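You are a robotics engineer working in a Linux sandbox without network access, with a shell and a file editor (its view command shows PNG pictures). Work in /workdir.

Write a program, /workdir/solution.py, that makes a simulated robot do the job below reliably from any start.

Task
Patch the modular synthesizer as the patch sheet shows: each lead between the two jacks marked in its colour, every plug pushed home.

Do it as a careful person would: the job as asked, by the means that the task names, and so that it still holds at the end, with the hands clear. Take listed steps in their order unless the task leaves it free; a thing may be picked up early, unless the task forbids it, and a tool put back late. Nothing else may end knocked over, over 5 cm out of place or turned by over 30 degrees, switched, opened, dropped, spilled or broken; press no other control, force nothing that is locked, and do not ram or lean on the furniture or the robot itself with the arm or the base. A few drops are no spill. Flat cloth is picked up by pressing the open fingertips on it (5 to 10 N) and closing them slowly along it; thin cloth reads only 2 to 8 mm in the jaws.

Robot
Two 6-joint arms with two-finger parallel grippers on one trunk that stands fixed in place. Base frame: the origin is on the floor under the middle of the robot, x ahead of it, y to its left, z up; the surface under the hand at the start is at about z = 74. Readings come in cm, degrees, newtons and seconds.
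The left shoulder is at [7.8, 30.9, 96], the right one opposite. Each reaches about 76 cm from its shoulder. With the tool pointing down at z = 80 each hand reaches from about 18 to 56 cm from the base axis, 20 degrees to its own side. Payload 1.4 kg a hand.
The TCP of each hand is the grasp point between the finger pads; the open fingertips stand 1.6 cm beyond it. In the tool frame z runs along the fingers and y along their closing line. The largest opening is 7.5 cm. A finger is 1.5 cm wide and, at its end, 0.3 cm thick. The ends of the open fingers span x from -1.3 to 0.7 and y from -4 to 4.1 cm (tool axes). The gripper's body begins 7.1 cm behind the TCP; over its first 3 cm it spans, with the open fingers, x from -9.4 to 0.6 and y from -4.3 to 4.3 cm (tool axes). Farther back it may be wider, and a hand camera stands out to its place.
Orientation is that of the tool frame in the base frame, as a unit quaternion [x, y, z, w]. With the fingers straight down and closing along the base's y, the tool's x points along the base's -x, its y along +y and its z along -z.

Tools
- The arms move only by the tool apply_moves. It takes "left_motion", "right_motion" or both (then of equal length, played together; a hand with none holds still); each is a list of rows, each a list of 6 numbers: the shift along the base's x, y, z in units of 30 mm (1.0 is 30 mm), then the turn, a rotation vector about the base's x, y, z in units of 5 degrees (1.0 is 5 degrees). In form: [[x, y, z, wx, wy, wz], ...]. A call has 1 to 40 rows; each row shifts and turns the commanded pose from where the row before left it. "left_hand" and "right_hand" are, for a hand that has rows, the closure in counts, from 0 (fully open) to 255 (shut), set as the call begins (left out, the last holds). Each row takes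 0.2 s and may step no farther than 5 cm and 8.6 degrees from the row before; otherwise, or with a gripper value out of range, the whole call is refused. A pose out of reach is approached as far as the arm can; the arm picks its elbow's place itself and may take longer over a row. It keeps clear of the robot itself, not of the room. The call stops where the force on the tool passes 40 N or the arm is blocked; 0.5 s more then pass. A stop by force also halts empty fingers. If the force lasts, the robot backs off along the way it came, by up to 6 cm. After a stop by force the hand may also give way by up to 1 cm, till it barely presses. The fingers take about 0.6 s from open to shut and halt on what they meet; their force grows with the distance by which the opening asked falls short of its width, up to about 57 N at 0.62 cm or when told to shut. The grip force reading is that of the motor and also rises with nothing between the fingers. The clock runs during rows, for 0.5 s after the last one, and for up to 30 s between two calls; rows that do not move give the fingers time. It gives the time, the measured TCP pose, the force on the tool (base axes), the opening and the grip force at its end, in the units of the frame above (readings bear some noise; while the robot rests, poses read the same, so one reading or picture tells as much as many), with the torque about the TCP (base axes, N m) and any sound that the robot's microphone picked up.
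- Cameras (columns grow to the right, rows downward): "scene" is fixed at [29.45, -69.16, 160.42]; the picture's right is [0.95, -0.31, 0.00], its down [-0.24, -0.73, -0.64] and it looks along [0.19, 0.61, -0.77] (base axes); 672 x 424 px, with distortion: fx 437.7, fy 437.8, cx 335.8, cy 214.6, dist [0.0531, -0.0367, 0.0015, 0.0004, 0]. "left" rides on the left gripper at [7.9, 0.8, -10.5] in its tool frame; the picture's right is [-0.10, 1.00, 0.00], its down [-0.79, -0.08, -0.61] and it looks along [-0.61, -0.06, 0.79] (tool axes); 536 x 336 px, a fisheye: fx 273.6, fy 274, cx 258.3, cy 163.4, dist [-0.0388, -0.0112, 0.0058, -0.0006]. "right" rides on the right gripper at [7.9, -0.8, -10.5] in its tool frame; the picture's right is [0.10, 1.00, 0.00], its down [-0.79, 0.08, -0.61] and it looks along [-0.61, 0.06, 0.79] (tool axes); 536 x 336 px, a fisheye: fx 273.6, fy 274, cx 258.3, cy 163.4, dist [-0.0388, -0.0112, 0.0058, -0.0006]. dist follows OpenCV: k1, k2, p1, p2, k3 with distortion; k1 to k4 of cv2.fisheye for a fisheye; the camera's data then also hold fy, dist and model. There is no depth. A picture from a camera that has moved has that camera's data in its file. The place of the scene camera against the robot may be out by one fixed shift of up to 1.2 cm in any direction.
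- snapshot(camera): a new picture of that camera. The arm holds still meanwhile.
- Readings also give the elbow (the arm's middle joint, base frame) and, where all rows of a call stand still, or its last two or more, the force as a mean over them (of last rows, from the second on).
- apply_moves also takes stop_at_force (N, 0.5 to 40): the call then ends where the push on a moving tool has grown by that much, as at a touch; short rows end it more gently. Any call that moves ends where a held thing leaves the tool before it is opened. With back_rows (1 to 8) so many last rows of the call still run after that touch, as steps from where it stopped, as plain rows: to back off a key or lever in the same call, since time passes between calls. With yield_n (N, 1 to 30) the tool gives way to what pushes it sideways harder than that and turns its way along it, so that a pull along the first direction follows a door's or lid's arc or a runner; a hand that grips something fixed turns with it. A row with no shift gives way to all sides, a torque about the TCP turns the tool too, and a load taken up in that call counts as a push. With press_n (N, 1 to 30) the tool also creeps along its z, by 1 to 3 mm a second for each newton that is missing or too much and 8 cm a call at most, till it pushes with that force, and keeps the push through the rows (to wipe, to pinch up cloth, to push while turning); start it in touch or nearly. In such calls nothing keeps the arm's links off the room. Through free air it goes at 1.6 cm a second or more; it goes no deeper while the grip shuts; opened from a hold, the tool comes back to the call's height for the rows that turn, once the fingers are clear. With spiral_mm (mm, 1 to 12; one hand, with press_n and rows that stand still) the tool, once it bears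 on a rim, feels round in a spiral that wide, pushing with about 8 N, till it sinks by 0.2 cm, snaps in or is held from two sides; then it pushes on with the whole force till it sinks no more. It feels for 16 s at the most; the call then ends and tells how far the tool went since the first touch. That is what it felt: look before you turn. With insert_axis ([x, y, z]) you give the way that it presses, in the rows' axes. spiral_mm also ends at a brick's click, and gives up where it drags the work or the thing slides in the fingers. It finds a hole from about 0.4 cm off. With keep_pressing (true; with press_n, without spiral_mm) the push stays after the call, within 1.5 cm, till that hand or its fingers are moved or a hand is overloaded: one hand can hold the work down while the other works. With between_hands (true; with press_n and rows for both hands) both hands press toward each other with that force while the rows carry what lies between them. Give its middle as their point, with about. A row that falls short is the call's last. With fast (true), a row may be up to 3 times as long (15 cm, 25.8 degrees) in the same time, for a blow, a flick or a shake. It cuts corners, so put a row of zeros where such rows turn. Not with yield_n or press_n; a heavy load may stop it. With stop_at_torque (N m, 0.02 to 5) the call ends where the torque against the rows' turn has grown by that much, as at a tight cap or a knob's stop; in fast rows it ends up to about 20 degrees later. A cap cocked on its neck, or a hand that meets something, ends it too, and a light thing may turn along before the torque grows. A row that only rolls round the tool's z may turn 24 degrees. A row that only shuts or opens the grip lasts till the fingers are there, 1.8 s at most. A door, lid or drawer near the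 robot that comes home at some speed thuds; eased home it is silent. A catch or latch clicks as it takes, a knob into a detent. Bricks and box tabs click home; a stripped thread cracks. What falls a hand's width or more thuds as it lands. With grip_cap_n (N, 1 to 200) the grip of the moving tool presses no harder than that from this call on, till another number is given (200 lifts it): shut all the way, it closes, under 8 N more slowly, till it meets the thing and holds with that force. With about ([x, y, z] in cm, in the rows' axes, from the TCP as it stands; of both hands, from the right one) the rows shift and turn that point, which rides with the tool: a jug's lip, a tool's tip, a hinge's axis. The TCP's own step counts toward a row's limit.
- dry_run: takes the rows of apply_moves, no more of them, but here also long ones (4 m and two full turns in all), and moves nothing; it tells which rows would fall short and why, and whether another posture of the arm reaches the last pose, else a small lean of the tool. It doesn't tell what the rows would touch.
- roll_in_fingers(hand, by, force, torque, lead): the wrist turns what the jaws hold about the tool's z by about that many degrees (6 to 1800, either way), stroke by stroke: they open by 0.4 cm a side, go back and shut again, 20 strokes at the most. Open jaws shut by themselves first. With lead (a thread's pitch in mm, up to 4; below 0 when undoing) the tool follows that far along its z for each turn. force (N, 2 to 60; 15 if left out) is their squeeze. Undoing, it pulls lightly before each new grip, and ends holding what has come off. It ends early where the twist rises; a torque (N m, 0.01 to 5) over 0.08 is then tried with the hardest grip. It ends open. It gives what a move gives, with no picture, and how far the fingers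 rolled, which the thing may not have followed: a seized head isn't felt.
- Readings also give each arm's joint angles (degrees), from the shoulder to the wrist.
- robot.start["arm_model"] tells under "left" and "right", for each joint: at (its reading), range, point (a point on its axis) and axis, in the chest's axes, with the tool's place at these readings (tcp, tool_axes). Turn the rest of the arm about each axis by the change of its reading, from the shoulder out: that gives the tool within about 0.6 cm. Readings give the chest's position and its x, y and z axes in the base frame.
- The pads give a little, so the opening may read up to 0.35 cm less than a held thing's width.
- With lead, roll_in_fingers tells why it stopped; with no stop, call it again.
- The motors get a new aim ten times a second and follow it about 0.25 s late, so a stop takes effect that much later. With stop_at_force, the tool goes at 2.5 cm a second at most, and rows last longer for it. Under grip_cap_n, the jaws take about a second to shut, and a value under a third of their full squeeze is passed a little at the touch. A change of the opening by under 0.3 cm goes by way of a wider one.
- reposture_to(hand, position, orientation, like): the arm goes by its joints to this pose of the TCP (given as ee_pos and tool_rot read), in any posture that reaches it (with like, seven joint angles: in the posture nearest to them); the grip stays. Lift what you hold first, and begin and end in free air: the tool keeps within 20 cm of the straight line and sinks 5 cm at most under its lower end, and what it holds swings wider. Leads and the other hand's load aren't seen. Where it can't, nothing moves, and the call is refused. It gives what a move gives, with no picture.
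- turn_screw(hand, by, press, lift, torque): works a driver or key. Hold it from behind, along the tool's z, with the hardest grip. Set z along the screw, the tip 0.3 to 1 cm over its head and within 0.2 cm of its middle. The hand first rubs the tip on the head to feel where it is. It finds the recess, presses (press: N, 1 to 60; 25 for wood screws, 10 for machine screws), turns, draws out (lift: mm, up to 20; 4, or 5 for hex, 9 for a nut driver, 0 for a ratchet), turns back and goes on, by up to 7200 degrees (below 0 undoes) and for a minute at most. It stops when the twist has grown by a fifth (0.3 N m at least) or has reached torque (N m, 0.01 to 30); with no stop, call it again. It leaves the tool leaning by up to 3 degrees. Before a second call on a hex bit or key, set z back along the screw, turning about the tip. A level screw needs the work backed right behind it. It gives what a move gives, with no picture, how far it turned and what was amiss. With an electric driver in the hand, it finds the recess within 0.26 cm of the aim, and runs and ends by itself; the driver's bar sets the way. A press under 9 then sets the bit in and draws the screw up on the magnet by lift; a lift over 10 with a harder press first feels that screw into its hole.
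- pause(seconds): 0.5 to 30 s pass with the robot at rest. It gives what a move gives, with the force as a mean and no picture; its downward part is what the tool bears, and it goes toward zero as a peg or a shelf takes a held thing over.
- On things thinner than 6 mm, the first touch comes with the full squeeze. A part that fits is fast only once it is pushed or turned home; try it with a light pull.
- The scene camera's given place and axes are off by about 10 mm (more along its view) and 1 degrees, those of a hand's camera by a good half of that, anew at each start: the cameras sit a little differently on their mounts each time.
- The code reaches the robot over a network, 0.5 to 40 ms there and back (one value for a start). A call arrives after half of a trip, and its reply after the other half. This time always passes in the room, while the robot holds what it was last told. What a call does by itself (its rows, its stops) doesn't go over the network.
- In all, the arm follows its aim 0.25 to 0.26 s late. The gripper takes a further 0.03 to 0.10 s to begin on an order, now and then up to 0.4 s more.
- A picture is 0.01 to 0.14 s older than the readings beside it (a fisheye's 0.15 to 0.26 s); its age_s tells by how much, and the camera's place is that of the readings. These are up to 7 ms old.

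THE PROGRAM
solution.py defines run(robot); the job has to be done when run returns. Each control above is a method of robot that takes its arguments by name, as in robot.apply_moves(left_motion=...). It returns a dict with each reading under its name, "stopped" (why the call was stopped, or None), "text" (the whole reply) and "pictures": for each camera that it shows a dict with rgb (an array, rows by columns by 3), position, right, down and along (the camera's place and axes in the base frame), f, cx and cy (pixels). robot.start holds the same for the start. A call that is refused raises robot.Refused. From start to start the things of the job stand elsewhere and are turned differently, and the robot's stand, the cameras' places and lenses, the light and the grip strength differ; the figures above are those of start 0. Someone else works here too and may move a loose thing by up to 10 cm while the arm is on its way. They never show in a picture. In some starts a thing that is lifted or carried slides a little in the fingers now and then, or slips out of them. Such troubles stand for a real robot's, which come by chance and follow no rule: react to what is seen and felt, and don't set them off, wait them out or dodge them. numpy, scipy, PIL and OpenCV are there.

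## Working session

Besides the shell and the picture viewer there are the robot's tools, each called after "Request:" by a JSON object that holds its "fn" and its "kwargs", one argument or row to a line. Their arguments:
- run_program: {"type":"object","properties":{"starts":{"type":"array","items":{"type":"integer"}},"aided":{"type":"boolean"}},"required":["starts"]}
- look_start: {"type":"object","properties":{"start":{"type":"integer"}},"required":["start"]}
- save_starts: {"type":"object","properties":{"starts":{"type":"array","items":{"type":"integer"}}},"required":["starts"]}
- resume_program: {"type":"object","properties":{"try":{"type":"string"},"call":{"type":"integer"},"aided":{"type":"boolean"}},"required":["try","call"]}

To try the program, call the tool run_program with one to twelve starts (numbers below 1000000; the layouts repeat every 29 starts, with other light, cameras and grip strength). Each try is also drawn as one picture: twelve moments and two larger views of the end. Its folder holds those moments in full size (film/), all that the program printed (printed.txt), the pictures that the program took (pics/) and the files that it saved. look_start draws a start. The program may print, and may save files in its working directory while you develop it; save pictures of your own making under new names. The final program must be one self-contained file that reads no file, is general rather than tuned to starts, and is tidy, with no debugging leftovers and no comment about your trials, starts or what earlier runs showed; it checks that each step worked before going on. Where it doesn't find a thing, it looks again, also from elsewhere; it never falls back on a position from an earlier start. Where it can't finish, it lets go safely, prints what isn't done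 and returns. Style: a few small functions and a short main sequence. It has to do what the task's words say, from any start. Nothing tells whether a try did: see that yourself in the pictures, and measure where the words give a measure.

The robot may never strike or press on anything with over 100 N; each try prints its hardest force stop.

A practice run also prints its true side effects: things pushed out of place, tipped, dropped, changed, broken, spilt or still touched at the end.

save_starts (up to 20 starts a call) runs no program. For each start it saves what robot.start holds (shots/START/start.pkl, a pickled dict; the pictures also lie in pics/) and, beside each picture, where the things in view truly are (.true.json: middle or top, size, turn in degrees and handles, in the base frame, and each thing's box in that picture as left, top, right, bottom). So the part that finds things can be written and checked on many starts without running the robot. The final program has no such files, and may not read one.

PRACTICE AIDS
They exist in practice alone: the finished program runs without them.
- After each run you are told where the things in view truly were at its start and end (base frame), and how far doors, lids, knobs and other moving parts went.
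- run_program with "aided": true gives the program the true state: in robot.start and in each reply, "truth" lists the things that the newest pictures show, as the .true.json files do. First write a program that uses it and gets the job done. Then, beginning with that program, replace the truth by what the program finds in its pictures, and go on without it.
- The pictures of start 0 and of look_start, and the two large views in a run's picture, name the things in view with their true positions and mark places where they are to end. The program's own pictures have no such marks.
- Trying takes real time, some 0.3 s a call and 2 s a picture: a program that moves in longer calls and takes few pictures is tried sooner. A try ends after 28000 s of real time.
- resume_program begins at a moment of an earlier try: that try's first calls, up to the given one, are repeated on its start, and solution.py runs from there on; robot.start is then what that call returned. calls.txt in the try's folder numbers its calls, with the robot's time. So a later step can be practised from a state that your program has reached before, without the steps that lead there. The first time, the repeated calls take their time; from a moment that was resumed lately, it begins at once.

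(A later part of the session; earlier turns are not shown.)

Request:
{"fn": "run_program", "kwargs": {
  "starts": [15,19,21,23,24,26,27,28,41,38,94,104],
  "aided": true
}}

```text
start 15: the program ran to its end; ended at 696 s after 401 calls; force stops 0; side effects: none; picture: runs/030_start15/film.png
truly, at the start (base frame, cm): red patch lead middle [31.5, 39.0, 75.2]; red plug middle [46.1, 41.1, 75.6], turned -90.0 degrees; red plug middle [46.1, 36.9, 75.6], turned -90.0 degrees; blue patch lead middle [34.4, -19.5, 75.2]; blue plug middle [49.0, -17.7, 75.6], turned -91.0 degrees; blue plug middle [48.9, -21.9, 75.6], turned -91.0 degrees; yellow patch lead middle [31.5, 30.6, 75.2]; yellow plug middle [46.1, 32.7, 75.6], turned -90.0 degrees; yellow plug middle [46.1, 28.5, 75.6], turned -90.0 degrees; green patch lead middle [31.5, 47.4, 75.2]; green plug middle [46.1, 49.5, 75.6], turned -90.0 degrees; green plug middle [46.1, 45.3, 75.6], turned -90.0 degrees; purple patch lead middle [34.0, -36.3, 75.2]; purple plug middle [48.7, -34.5, 75.6], turned -91.0 degrees; purple plug middle [48.6, -38.7, 75.6], turned -91.0 degrees; orange patch lead middle [34.2, -27.9, 75.2]
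truly, at the end (base frame, cm): red patch lead middle [30.9, 18.1, 88.5]; red plug middle [42.6, 15.7, 83.4], turned -34.0 degrees; red plug middle [42.6, 21.5, 83.4], turned -90.0 degrees; blue patch lead middle [32.8, 8.2, 88.5]; blue plug middle [42.6, -1.7, 83.4], turned -84.0 degrees; blue plug middle [42.6, 18.5, 83.4], turned -104.0 degrees; yellow patch lead middle [27.3, 8.4, 86.0]; yellow plug middle [38.8, 4.1, 80.7], turned -57.0 degrees; yellow plug middle [38.8, 12.8, 80.7], turned -89.0 degrees; green patch lead middle [30.6, 5.8, 89.1]; green plug middle [42.5, 4.1, 83.4], turned -70.0 degrees; green plug middle [42.6, 7.0, 83.4], turned -84.0 degrees; purple patch lead middle [27.4, -2.4, 86.9]; purple plug middle [38.8, -7.5, 80.7], turned -91.0 degrees; purple plug middle [38.8, 1.2, 80.7], turned 135.0 degrees; orange patch lead middle [30.7, -7.3, 88.1]
Every lead is patched and home.
real time 965 s, cpu 45 s

start 19: the program ran to its end; ended at 661 s after 378 calls; force stops 0; side effects: none; picture: runs/030_start19/film.png
truly, at the start (base frame, cm): red patch lead middle [32.2, 39.5, 75.2]; red plug middle [46.9, 41.0, 75.6], turned -92.0 degrees; red plug middle [46.7, 36.9, 75.6], turned -92.0 degrees; blue patch lead middle [33.7, -21.5, 75.2]; blue plug middle [48.2, -18.6, 75.6], turned -87.0 degrees; blue plug middle [48.4, -22.8, 75.6], turned -87.0 degrees; yellow patch lead middle [31.9, 31.1, 75.2]; yellow plug middle [46.6, 32.7, 75.6], turned -92.0 degrees; yellow plug middle [46.4, 28.5, 75.6], turned -92.0 degrees; green patch lead middle [32.5, 47.9, 75.2]; green plug middle [47.2, 49.4, 75.6], turned -92.0 degrees; green plug middle [47.0, 45.3, 75.6], turned -92.0 degrees; purple patch lead middle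 [34.6, -38.3, 75.2]; purple plug middle [49.0, -35.4, 75.6], turned -87.0 degrees; purple plug middle [49.2, -39.6, 75.6], turned -87.0 degrees; orange patch lead middle [34.1, -29.9, 75.2]
truly, at the end (base frame, cm): red patch lead middle [31.2, 16.6, 88.4]; red plug middle [43.0, 14.5, 83.4], turned -36.0 degrees; red plug middle [42.9, 20.3, 83.4], turned -84.0 degrees; blue patch lead middle [33.3, 7.1, 88.4]; blue plug middle [43.3, -2.9, 83.4], turned -102.0 degrees; blue plug middle [43.0, 17.4, 83.4], turned 166.0 degrees; yellow patch lead middle [27.8, 6.8, 86.2]; yellow plug middle [39.4, 2.8, 80.7], turned -57.0 degrees; yellow plug middle [39.2, 11.5, 80.8], turned -84.0 degrees; green patch lead middle [31.4, 6.1, 88.9]; green plug middle [43.2, 2.9, 83.4], turned -71.0 degrees; green plug middle [43.2, 5.8, 83.4], turned -90.0 degrees; purple patch lead middle [28.3, -4.4, 87.4]; purple plug middle [39.6, -8.8, 80.7], turned -90.0 degrees; purple plug middle [39.5, -0.1, 80.7], turned 134.0 degrees; orange patch lead middle [31.6, -8.4, 88.4]
Every lead is patched and home.
real time 918 s, cpu 44 s

start 21: the program ran to its end; ended at 669 s after 376 calls; force stops 0; side effects: none; picture: runs/030_start21/film.png
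truly, at the start (base frame, cm): red patch lead middle [31.3, 48.1, 75.2]; red plug middle [45.9, 50.3, 75.6], turned -89.0 degrees; red plug middle [45.9, 46.1, 75.6], turned -89.0 degrees; blue patch lead middle [33.2, -11.6, 75.2]; blue plug middle [47.9, -9.8, 75.6], turned -91.0 degrees; blue plug middle [47.8, -14.0, 75.6], turned -91.0 degrees; yellow patch lead middle [31.4, 39.7, 75.2]; yellow plug middle [46.0, 41.9, 75.6], turned -89.0 degrees; yellow plug middle [46.0, 37.7, 75.6], turned -89.0 degrees; green patch lead middle [31.2, 56.5, 75.2]; green plug middle [45.8, 58.7, 75.6], turned -89.0 degrees; green plug middle [45.8, 54.5, 75.6], turned -89.0 degrees; purple patch lead middle [32.8, -28.4, 75.2]; purple plug middle [47.5, -26.6, 75.6], turned -91.0 degrees; purple plug middle [47.4, -30.8, 75.6], turned -91.0 degrees; orange patch lead middle [33.0, -20.0, 75.2]
truly, at the end (base frame, cm): red patch lead middle [32.5, 27.7, 88.3]; red plug middle [44.1, 24.6, 83.4], turned -37.0 degrees; red plug middle [44.3, 30.4, 83.4], turned -92.0 degrees; blue patch lead middle [34.0, 17.6, 88.2]; blue plug middle [43.6, 7.3, 83.4], turned -86.0 degrees; blue plug middle [44.2, 27.5, 83.4], turned -125.0 degrees; yellow patch lead middle [28.6, 17.8, 85.5]; yellow plug middle [40.0, 13.2, 80.7], turned -56.0 degrees; yellow plug middle [40.2, 21.8, 80.7], turned -93.0 degrees; green patch lead middle [31.9, 16.1, 88.6]; green plug middle [43.7, 13.1, 83.4], turned -74.0 degrees; green plug middle [43.8, 15.9, 83.4], turned -92.0 degrees; purple patch lead middle [28.2, 6.4, 85.6]; purple plug middle [39.6, 1.6, 80.7], turned -102.0 degrees; purple plug middle [39.9, 10.3, 80.7], turned -129.0 degrees; orange patch lead middle [31.7, 2.1, 87.7]
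Every lead is patched and home.
real time 843 s, cpu 43 s

start 23: the program ran to its end; ended at 811 s after 424 calls; force stops 0; side effects: none; picture: runs/030_start23/film.png
truly, at the start (base frame, cm): red patch lead middle [32.1, 59.1, 75.2]; red plug middle [46.7, 61.1, 75.6], turned -90.0 degrees; red plug middle [46.7, 56.9, 75.6], turned -90.0 degrees; blue patch lead middle [31.5, -0.6, 75.2]; blue plug middle [46.1, 1.5, 75.6], turned -90.0 degrees; blue plug middle [46.1, -2.7, 75.6], turned -90.0 degrees; yellow patch lead middle [32.0, 50.7, 75.2]; yellow plug middle [46.7, 52.7, 75.6], turned -90.0 degrees; yellow plug middle [46.6, 48.5, 75.6], turned -90.0 degrees; green patch lead middle [32.2, 67.5, 75.2]; green plug middle [46.8, 69.5, 75.6], turned -90.0 degrees; green plug middle [46.7, 65.3, 75.6], turned -90.0 degrees; purple patch lead middle [31.5, -17.4, 75.2]; purple plug middle [46.1, -15.3, 75.6], turned -90.0 degrees; purple plug middle [46.1, -19.5, 75.6], turned -90.0 degrees; orange patch lead middle [31.5, -9.0, 75.2]
truly, at the end (base frame, cm): red patch lead middle [30.8, 39.1, 88.2]; red plug middle [42.3, 35.5, 83.4], turned -42.0 degrees; red plug middle [42.8, 41.2, 83.4], turned -88.0 degrees; blue patch lead middle [31.9, 28.9, 88.2]; blue plug middle [40.9, 18.2, 83.4], turned -94.0 degrees; blue plug middle [42.5, 38.3, 83.4], turned -146.0 degrees; yellow patch lead middle [26.6, 29.3, 86.3]; yellow plug middle [37.6, 24.2, 80.7], turned -1.0 degrees; yellow plug middle [38.3, 32.9, 80.7], turned -96.0 degrees; green patch lead middle [29.8, 28.0, 88.6]; green plug middle [41.3, 23.9, 83.5], turned -87.0 degrees; green plug middle [41.6, 26.8, 83.4], turned -88.0 degrees; purple patch lead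 middle [25.9, 18.7, 87.0]; purple plug middle [36.7, 12.7, 80.7], turned -101.0 degrees; purple plug middle [37.4, 21.3, 80.7], turned 95.0 degrees; orange patch lead middle [28.7, 13.5, 88.3]
Every lead is patched and home.
real time 988 s, cpu 47 s

start 24: the program ran to its end; ended at 1557 s after 799 calls; force stops 0; side effects: none; picture: runs/030_start24/film.png
truly, at the start (base frame, cm): red patch lead middle [31.5, 49.0, 75.2]; red plug middle [46.1, 51.1, 75.6], turned -90.0 degrees; red plug middle [46.1, 46.9, 75.6], turned -90.0 degrees; blue patch lead middle [31.0, -11.4, 75.2]; blue plug middle [45.5, -8.7, 75.6], turned -88.0 degrees; blue plug middle [45.7, -12.9, 75.6], turned -88.0 degrees; yellow patch lead middle [31.5, 40.6, 75.2]; yellow plug middle [46.1, 42.7, 75.6], turned -90.0 degrees; yellow plug middle [46.1, 38.5, 75.6], turned -90.0 degrees; green patch lead middle [31.5, 57.4, 75.2]; green plug middle [46.1, 59.5, 75.6], turned -90.0 degrees; green plug middle [46.1, 55.3, 75.6], turned -90.0 degrees; purple patch lead middle [31.8, -28.2, 75.2]; purple plug middle [46.3, -25.5, 75.6], turned -88.0 degrees; purple plug middle [46.4, -29.6, 75.6], turned -88.0 degrees; orange patch lead middle [31.4, -19.8, 75.2]
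truly, at the end (base frame, cm): red patch lead middle [28.7, 28.6, 88.2]; red plug middle [40.3, 25.9, 83.4], turned -36.0 degrees; red plug middle [40.4, 31.7, 83.4], turned -92.0 degrees; blue patch lead middle [30.4, 18.7, 88.4]; blue plug middle [40.2, 8.6, 83.4], turned -98.0 degrees; blue plug middle [40.4, 28.8, 83.4], turned -110.0 degrees; yellow patch lead middle [25.2, 18.3, 86.7]; yellow plug middle [36.5, 14.4, 80.7], turned 60.0 degrees; yellow plug middle [36.5, 23.1, 80.7], turned -90.0 degrees; green patch lead middle [28.4, 17.3, 88.7]; green plug middle [40.2, 14.3, 83.4], turned -97.0 degrees; green plug middle [40.3, 17.2, 83.4], turned -90.0 degrees; purple patch lead middle [29.0, -8.4, 78.7]; purple plug middle [36.4, 2.8, 80.7], turned -91.0 degrees; purple plug middle [42.7, -22.9, 75.6], turned -131.0 degrees; orange patch lead middle [28.4, 2.9, 87.8]
the purple plug is not where it was
the purple plug is not where it was
the purple plug is not where it was
no hand gets at a plug
no hand gets at a plug
no hand gets at a plug
no loose purple plug is to be seen
the left arm stopped short
the purple plug is not where it was
the purple plug is not where it was
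no hand gets at a plug
no hand gets at a plug
no hand gets at a plug
no loose purple plug is to be seen
the left arm stopped short
the purple plug is not where it was
the purple plug is not where it was
no hand gets at a plug
no hand gets at a plug
no hand gets at a plug
no loose purple plug is to be seen
Not patched: purple
real time 1571 s, cpu 167 s

start 26: the program ran to its end; ended at 701 s after 402 calls; force stops 0; side effects: none; picture: runs/030_start26/film.png
truly, at the start (base frame, cm): red patch lead middle [36.5, 44.0, 75.2]; red plug middle [51.1, 46.1, 75.6], turned -90.0 degrees; red plug middle [51.1, 41.9, 75.6], turned -90.0 degrees; blue patch lead middle [36.0, -17.1, 75.2]; blue plug middle [50.5, -14.4, 75.6], turned -87.0 degrees; blue plug middle [50.7, -18.6, 75.6], turned -87.0 degrees; yellow patch lead middle [36.5, 35.6, 75.2]; yellow plug middle [51.1, 37.7, 75.6], turned -90.0 degrees; yellow plug middle [51.1, 33.5, 75.6], turned -90.0 degrees; green patch lead middle [36.5, 52.4, 75.2]; green plug middle [51.1, 54.5, 75.6], turned -90.0 degrees; green plug middle [51.1, 50.3, 75.6], turned -90.0 degrees; purple patch lead middle [36.8, -33.9, 75.2]; purple plug middle [51.2, -31.2, 75.6], turned -87.0 degrees; purple plug middle [51.4, -35.4, 75.6], turned -87.0 degrees; orange patch lead middle [36.4, -25.5, 75.2]
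truly, at the end (base frame, cm): red patch lead middle [38.6, 23.4, 89.4]; red plug middle [50.1, 20.0, 83.4], turned -43.0 degrees; red plug middle [50.3, 25.8, 83.4], turned -88.0 degrees; blue patch lead middle [40.1, 13.1, 88.3]; blue plug middle [49.4, 2.6, 83.4], turned -123.0 degrees; blue plug middle [50.1, 22.9, 83.4], turned -121.0 degrees; yellow patch lead middle [34.6, 13.5, 86.0]; yellow plug middle [45.8, 8.6, 80.7], turned -91.0 degrees; yellow plug middle [46.2, 17.2, 80.7], turned -87.0 degrees; green patch lead middle [37.8, 9.4, 88.1]; green plug middle [49.6, 8.4, 83.4], turned -11.0 degrees; green plug middle [49.7, 11.3, 83.4], turned -58.0 degrees; purple patch lead middle [34.1, 2.2, 85.7]; purple plug middle [45.4, -3.0, 80.7], turned -110.0 degrees; purple plug middle [45.7, 5.6, 80.7], turned -159.0 degrees; orange patch lead middle [37.5, -2.1, 87.4]
Every lead is patched and home.
real time 993 s, cpu 49 s

start 27: the program ran to its end; ended at 727 s after 397 calls; force stops 0; side effects: none; picture: runs/030_start27/film.png
truly, at the start (base frame, cm): red patch lead middle [31.5, 59.0, 75.2]; red plug middle [46.1, 61.1, 75.6], turned -90.0 degrees; red plug middle [46.1, 56.9, 75.6], turned -90.0 degrees; blue patch lead middle [30.9, -1.8, 75.2]; blue plug middle [45.5, 0.2, 75.6], turned -90.0 degrees; blue plug middle [45.5, -4.0, 75.6], turned -90.0 degrees; yellow patch lead middle [31.5, 50.6, 75.2]; yellow plug middle [46.1, 52.7, 75.6], turned -90.0 degrees; yellow plug middle [46.1, 48.5, 75.6], turned -90.0 degrees; green patch lead middle [31.5, 67.4, 75.2]; green plug middle [46.1, 69.5, 75.6], turned -90.0 degrees; green plug middle [46.1, 65.3, 75.6], turned -90.0 degrees; purple patch lead middle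 [30.8, -18.6, 75.2]; purple plug middle [45.4, -16.6, 75.6], turned -90.0 degrees; purple plug middle [45.4, -20.8, 75.6], turned -90.0 degrees; orange patch lead middle [30.8, -10.2, 75.2]
truly, at the end (base frame, cm): red patch lead middle [37.5, 38.6, 89.1]; red plug middle [49.0, 35.3, 83.4], turned -50.0 degrees; red plug middle [49.4, 41.1, 83.4], turned -88.0 degrees; blue patch lead middle [38.7, 28.7, 88.5]; blue plug middle [47.8, 18.0, 83.4], turned -91.0 degrees; blue plug middle [49.2, 38.2, 83.4], turned -131.0 degrees; yellow patch lead middle [33.2, 29.0, 86.4]; yellow plug middle [44.4, 24.0, 80.8], turned -62.0 degrees; yellow plug middle [45.0, 32.7, 80.7], turned -91.0 degrees; green patch lead middle [36.6, 27.5, 88.8]; green plug middle [48.2, 23.8, 83.4], turned -107.0 degrees; green plug middle [48.4, 26.7, 83.4], turned -93.0 degrees; purple patch lead middle [32.4, 17.6, 86.1]; purple plug middle [43.6, 12.5, 80.7], turned -90.0 degrees; purple plug middle [44.2, 21.1, 80.7], turned -134.0 degrees; orange patch lead middle [35.6, 13.2, 88.5]
Every lead is patched and home.
real time 975 s, cpu 48 s

start 28: the program ran to its end; ended at 735 s after 387 calls; force stops 0; side effects: none; picture: runs/030_start28/film.png
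truly, at the start (base frame, cm): red patch lead middle [32.0, 60.2, 75.2]; red plug middle [46.8, 61.1, 75.6], turned -95.0 degrees; red plug middle [46.4, 56.9, 75.6], turned -95.0 degrees; blue patch lead middle [33.4, -0.3, 75.2]; blue plug middle [48.1, 0.8, 75.6], turned -94.0 degrees; blue plug middle [47.8, -3.4, 75.6], turned -94.0 degrees; yellow patch lead middle [31.4, 51.8, 75.2]; yellow plug middle [46.1, 52.7, 75.6], turned -95.0 degrees; yellow plug middle [45.8, 48.5, 75.6], turned -95.0 degrees; green patch lead middle [32.7, 68.5, 75.2]; green plug middle [47.4, 69.5, 75.6], turned -95.0 degrees; green plug middle [47.1, 65.3, 75.6], turned -95.0 degrees; purple patch lead middle [32.3, -17.1, 75.2]; purple plug middle [47.0, -16.0, 75.6], turned -94.0 degrees; purple plug middle [46.7, -20.2, 75.6], turned -94.0 degrees; orange patch lead middle [32.8, -8.7, 75.2]
truly, at the end (base frame, cm): red patch lead middle [30.8, 38.2, 88.2]; red plug middle [42.4, 35.4, 83.4], turned -43.0 degrees; red plug middle [42.6, 41.2, 83.4], turned -86.0 degrees; blue patch lead middle [32.3, 28.4, 88.3]; blue plug middle [41.9, 18.1, 83.4], turned -99.0 degrees; blue plug middle [42.5, 38.3, 83.4], turned -147.0 degrees; yellow patch lead middle [27.1, 28.0, 86.9]; yellow plug middle [38.3, 24.0, 80.7], turned 56.0 degrees; yellow plug middle [38.5, 32.6, 80.8], turned -87.0 degrees; green patch lead middle [30.2, 26.0, 89.0]; green plug middle [42.1, 23.8, 83.4], turned -66.0 degrees; green plug middle [42.2, 26.7, 83.4], turned -92.0 degrees; purple patch lead middle [26.9, 17.4, 87.3]; purple plug middle [38.0, 12.4, 80.7], turned -92.0 degrees; purple plug middle [38.2, 21.0, 80.7], turned 111.0 degrees; orange patch lead middle [30.0, 12.9, 88.0]
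Every lead is patched and home.
real time 881 s, cpu 44 s

start 41: the program ran to its end; ended at 2937 s after 1640 calls; force stops 0; side effects: none; picture: runs/030_start41/film.png
truly, at the start (base frame, cm): red patch lead middle [36.5, 54.0, 75.2]; red plug middle [51.1, 56.1, 75.6], turned -90.0 degrees; red plug middle [51.1, 51.9, 75.6], turned -90.0 degrees; blue patch lead middle [35.5, -5.6, 75.2]; blue plug middle [50.2, -3.7, 75.6], turned -91.0 degrees; blue plug middle [50.1, -7.9, 75.6], turned -91.0 degrees; yellow patch lead middle [36.5, 45.6, 75.2]; yellow plug middle [51.1, 47.7, 75.6], turned -90.0 degrees; yellow plug middle [51.1, 43.5, 75.6], turned -90.0 degrees; green patch lead middle [36.5, 62.4, 75.2]; green plug middle [51.1, 64.5, 75.6], turned -90.0 degrees; green plug middle [51.1, 60.3, 75.6], turned -90.0 degrees; purple patch lead middle [35.3, -22.4, 75.2]; purple plug middle [49.9, -20.5, 75.6], turned -91.0 degrees; purple plug middle [49.8, -24.7, 75.6], turned -91.0 degrees; orange patch lead middle [35.4, -14.0, 75.2]
truly, at the end (base frame, cm): red patch lead middle [38.0, 32.4, 88.7]; red plug middle [50.0, 30.1, 83.4], turned -47.0 degrees; red plug middle [49.6, 35.8, 83.4], turned -82.0 degrees; blue patch lead middle [43.2, 19.6, 84.7]; blue plug middle [51.2, 12.7, 83.4], turned -25.0 degrees; blue plug middle [49.8, 32.9, 83.4], turned -96.0 degrees; yellow patch lead middle [36.9, 22.3, 80.4]; yellow plug middle [47.0, 18.2, 80.7], turned -52.0 degrees; yellow plug middle [46.4, 26.9, 80.7], turned -81.0 degrees; green patch lead middle [43.1, 15.5, 81.7]; green plug middle [50.7, 18.5, 83.4], turned 0.0 degrees; green plug middle [50.6, 21.4, 83.4], turned -61.0 degrees; purple patch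 lead middle [36.7, 7.9, 80.0]; purple plug middle [47.8, 6.7, 80.7], turned -117.0 degrees; purple plug middle [44.0, 15.4, 77.3], turned 1.0 degrees; orange patch lead middle [42.2, 7.8, 81.6]
the purple plug did not stay in its jack
no hand gets at a plug
no hand gets at a plug
no hand gets at a plug
no hand gets at a plug
the purple plug is not where it was
the purple plug is not where it was
no hand gets at a plug
the purple plug does not find its jack
the purple plug is not where it was
the purple plug is not where it was
the purple plug is not where it was
the purple plug does not find its jack
the purple plug does not find its jack
the purple plug does not find its jack
the purple plug does not find its jack
no hand gets at a plug
the purple plug does not find its jack
the purple plug does not find its jack
the purple plug does not find its jack
the purple plug did not stay in its jack
too many steps have failed
Not patched: purple
real time 4849 s, cpu 227 s

start 38: the program ran to its end; ended at 675 s after 373 calls; force stops 0; side effects: none; picture: runs/030_start38/film.png
truly, at the start (base frame, cm): red patch lead middle [35.6, 48.7, 75.2]; red plug middle [50.1, 51.1, 75.6], turned -89.0 degrees; red plug middle [50.2, 46.9, 75.6], turned -89.0 degrees; blue patch lead middle [36.7, -11.4, 75.2]; blue plug middle [51.4, -9.8, 75.6], turned -92.0 degrees; blue plug middle [51.2, -14.0, 75.6], turned -92.0 degrees; yellow patch lead middle [35.7, 40.3, 75.2]; yellow plug middle [50.3, 42.7, 75.6], turned -89.0 degrees; yellow plug middle [50.3, 38.5, 75.6], turned -89.0 degrees; green patch lead middle [35.4, 57.1, 75.2]; green plug middle [50.0, 59.5, 75.6], turned -89.0 degrees; green plug middle [50.0, 55.3, 75.6], turned -89.0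 degrees; purple patch lead middle [36.1, -28.2, 75.2]; purple plug middle [50.8, -26.6, 75.6], turned -92.0 degrees; purple plug middle [50.7, -30.8, 75.6], turned -92.0 degrees; orange patch lead middle [36.4, -19.8, 75.2]
truly, at the end (base frame, cm): red patch lead middle [35.8, 27.7, 88.7]; red plug middle [47.6, 24.9, 83.4], turned -53.0 degrees; red plug middle [47.5, 30.7, 83.4], turned -83.0 degrees; blue patch lead middle [37.8, 17.5, 88.2]; blue plug middle [47.7, 7.5, 83.4], turned -87.0 degrees; blue plug middle [47.5, 27.8, 83.4], turned -125.0 degrees; yellow patch lead middle [32.3, 17.5, 86.0]; yellow plug middle [43.9, 13.3, 80.7], turned -73.0 degrees; yellow plug middle [43.8, 22.0, 80.7], turned -87.0 degrees; green patch lead middle [35.7, 15.1, 88.8]; green plug middle [47.6, 13.3, 83.4], turned -55.0 degrees; green plug middle [47.6, 16.2, 83.4], turned -87.0 degrees; purple patch lead middle [32.3, 6.1, 85.7]; purple plug middle [43.9, 1.7, 80.8], turned -106.0 degrees; purple plug middle [43.9, 10.4, 80.7], turned -128.0 degrees; orange patch lead middle [36.0, 1.8, 87.8]
Every lead is patched and home.
real time 889 s, cpu 44 s

start 94: the program ran to its end; ended at 764 s after 410 calls; force stops 0; side effects: none; picture: runs/030_start94/film.png
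truly, at the start (base frame, cm): red patch lead middle [36.5, 54.0, 75.2]; red plug middle [51.1, 56.1, 75.6], turned -90.0 degrees; red plug middle [51.1, 51.9, 75.6], turned -90.0 degrees; blue patch lead middle [35.6, -5.6, 75.2]; blue plug middle [50.2, -3.6, 75.6], turned -90.0 degrees; blue plug middle [50.2, -7.8, 75.6], turned -90.0 degrees; yellow patch lead middle [36.5, 45.6, 75.2]; yellow plug middle [51.1, 47.7, 75.6], turned -90.0 degrees; yellow plug middle [51.1, 43.5, 75.6], turned -90.0 degrees; green patch lead middle [36.5, 62.4, 75.2]; green plug middle [51.1, 64.5, 75.6], turned -90.0 degrees; green plug middle [51.1, 60.3, 75.6], turned -90.0 degrees; purple patch lead middle [35.5, -22.4, 75.2]; purple plug middle [50.1, -20.4, 75.6], turned -90.0 degrees; purple plug middle [50.1, -24.6, 75.6], turned -90.0 degrees; orange patch lead middle [35.5, -14.0, 75.2]
truly, at the end (base frame, cm): red patch lead middle [40.3, 33.7, 89.2]; red plug middle [51.9, 30.8, 83.4], turned -41.0 degrees; red plug middle [52.1, 36.5, 83.4], turned -90.0 degrees; blue patch lead middle [41.7, 23.8, 89.0]; blue plug middle [51.2, 13.4, 83.4], turned -79.0 degrees; blue plug middle [51.9, 33.6, 83.5], turned -129.0 degrees; yellow patch lead middle [36.3, 24.1, 86.3]; yellow plug middle [47.6, 19.3, 80.7], turned -67.0 degrees; yellow plug middle [48.0, 28.0, 80.7], turned -90.0 degrees; green patch lead middle [39.6, 21.7, 88.8]; green plug middle [51.4, 19.2, 83.4], turned -78.0 degrees; green plug middle [51.5, 22.1, 83.4], turned -91.0 degrees; purple patch lead middle [35.8, 12.6, 85.9]; purple plug middle [47.2, 7.7, 80.7], turned -93.0 degrees; purple plug middle [47.5, 16.4, 80.7], turned -132.0 degrees; orange patch lead middle [39.1, 7.7, 88.4]
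the fingers missed the orange plug
Every lead is patched and home.
real time 957 s, cpu 48 s

start 104: the program ran to its end; ended at 728 s after 398 calls; force stops 0; side effects: none; picture: runs/030_start104/film.png
truly, at the start (base frame, cm): red patch lead middle [37.7, 48.8, 75.2]; red plug middle [52.3, 51.0, 75.6], turned -89.0 degrees; red plug middle [52.3, 46.9, 75.6], turned -89.0 degrees; blue patch lead middle [34.6, -10.8, 75.2]; blue plug middle [49.2, -8.5, 75.6], turned -89.0 degrees; blue plug middle [49.3, -12.7, 75.6], turned -89.0 degrees; yellow patch lead middle [37.8, 40.4, 75.2]; yellow plug middle [52.4, 42.6, 75.6], turned -89.0 degrees; yellow plug middle [52.4, 38.4, 75.6], turned -89.0 degrees; green patch lead middle [37.6, 57.2, 75.2]; green plug middle [52.2, 59.4, 75.6], turned -89.0 degrees; green plug middle [52.3, 55.3, 75.6], turned -89.0 degrees; purple patch lead middle [34.9, -27.6, 75.2]; purple plug middle [49.4, -25.3, 75.6], turned -89.0 degrees; purple plug middle [49.5, -29.5, 75.6], turned -89.0 degrees; orange patch lead middle [34.7, -19.2, 75.2]
truly, at the end (base frame, cm): red patch lead middle [38.8, 25.7, 89.0]; red plug middle [50.6, 24.7, 83.4], turned -19.0 degrees; red plug middle [50.1, 30.4, 83.4], turned -79.0 degrees; blue patch lead middle [41.6, 16.3, 88.7]; blue plug middle [52.5, 7.4, 83.4], turned -68.0 degrees; blue plug middle [50.4, 27.5, 83.4], turned -102.0 degrees; yellow patch lead middle [36.2, 16.1, 85.9]; yellow plug middle [48.1, 12.8, 80.8], turned -42.0 degrees; yellow plug middle [47.2, 21.4, 80.7], turned -86.0 degrees; green patch lead middle [39.9, 13.0, 88.7]; green plug middle [51.8, 13.1, 83.4], turned -33.0 degrees; green plug middle [51.6, 16.0, 83.4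], turned -61.0 degrees; purple patch lead middle [37.7, 3.9, 85.4]; purple plug middle [49.3, 1.2, 80.7], turned -115.0 degrees; purple plug middle [48.4, 9.8, 80.7], turned -27.0 degrees; orange patch lead middle [41.5, 0.4, 87.4]
the purple plug did not stay in its jack
Every lead is patched and home.
real time 953 s, cpu 49 s
```

```bash
cd /workdir; ls; wc -l src/*
```

```text
__pycache__
a1.py
a10.py
a11.py
a2.py
a3.py
a4.py
a5.py
a6.py
a7.py
a8.py
a9.py
build.py
core.py
core016.py
core029.py
dev.py
ed.py
ev.py
lib.py
pics
rod.py
rod2.py
rp.sh
runs
shots
show.py
solution.py
src
src_016
src_017
src_021
src_023
src_024
src_026
src_029
src_030
start0
summ.py
t1.py
t10.py
t11.py
t12.py
t13.py
t14.py
t15.py
t16.py
t17.py
t18.py
t19.py
t2.py
t20.py
t21.py
t22.py
t23.py
t24.py
t25.py
t26.py
t27.py
t28.py
t29.py
t3.py
t30.py
t31.py
t32.py
t33.py
t34.py
t35.py
t36.py
t37.py
t38.py
t39.py
t4.py
t40.py
t41.py
t42.py
t43.py
t44.py
t44b.py
t45.py
t46.py
t47.py
t48.py
t49.py
t5.py
t50.py
t51.py
t52.py
t53.py
t54.py
t55.py
t56.py
t57.py
t58.py
t59.py
t6.py
t7.py
t8.py
t9.py
tmp
tools.py
x1.py
x10.py
x2.py
x3.py
x4.py
x5.py
x6.py
x7.py
x8.py
x9.py
  145 src/1_geometry.py
  211 src/2_vision.py
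  116 src/3_plugs.py
  159 src/4_arm.py
  147 src/5_bench.py
  188 src/6_fetch.py
  296 src/7_job.py
   54 src/dbg.py
 1316 total
```

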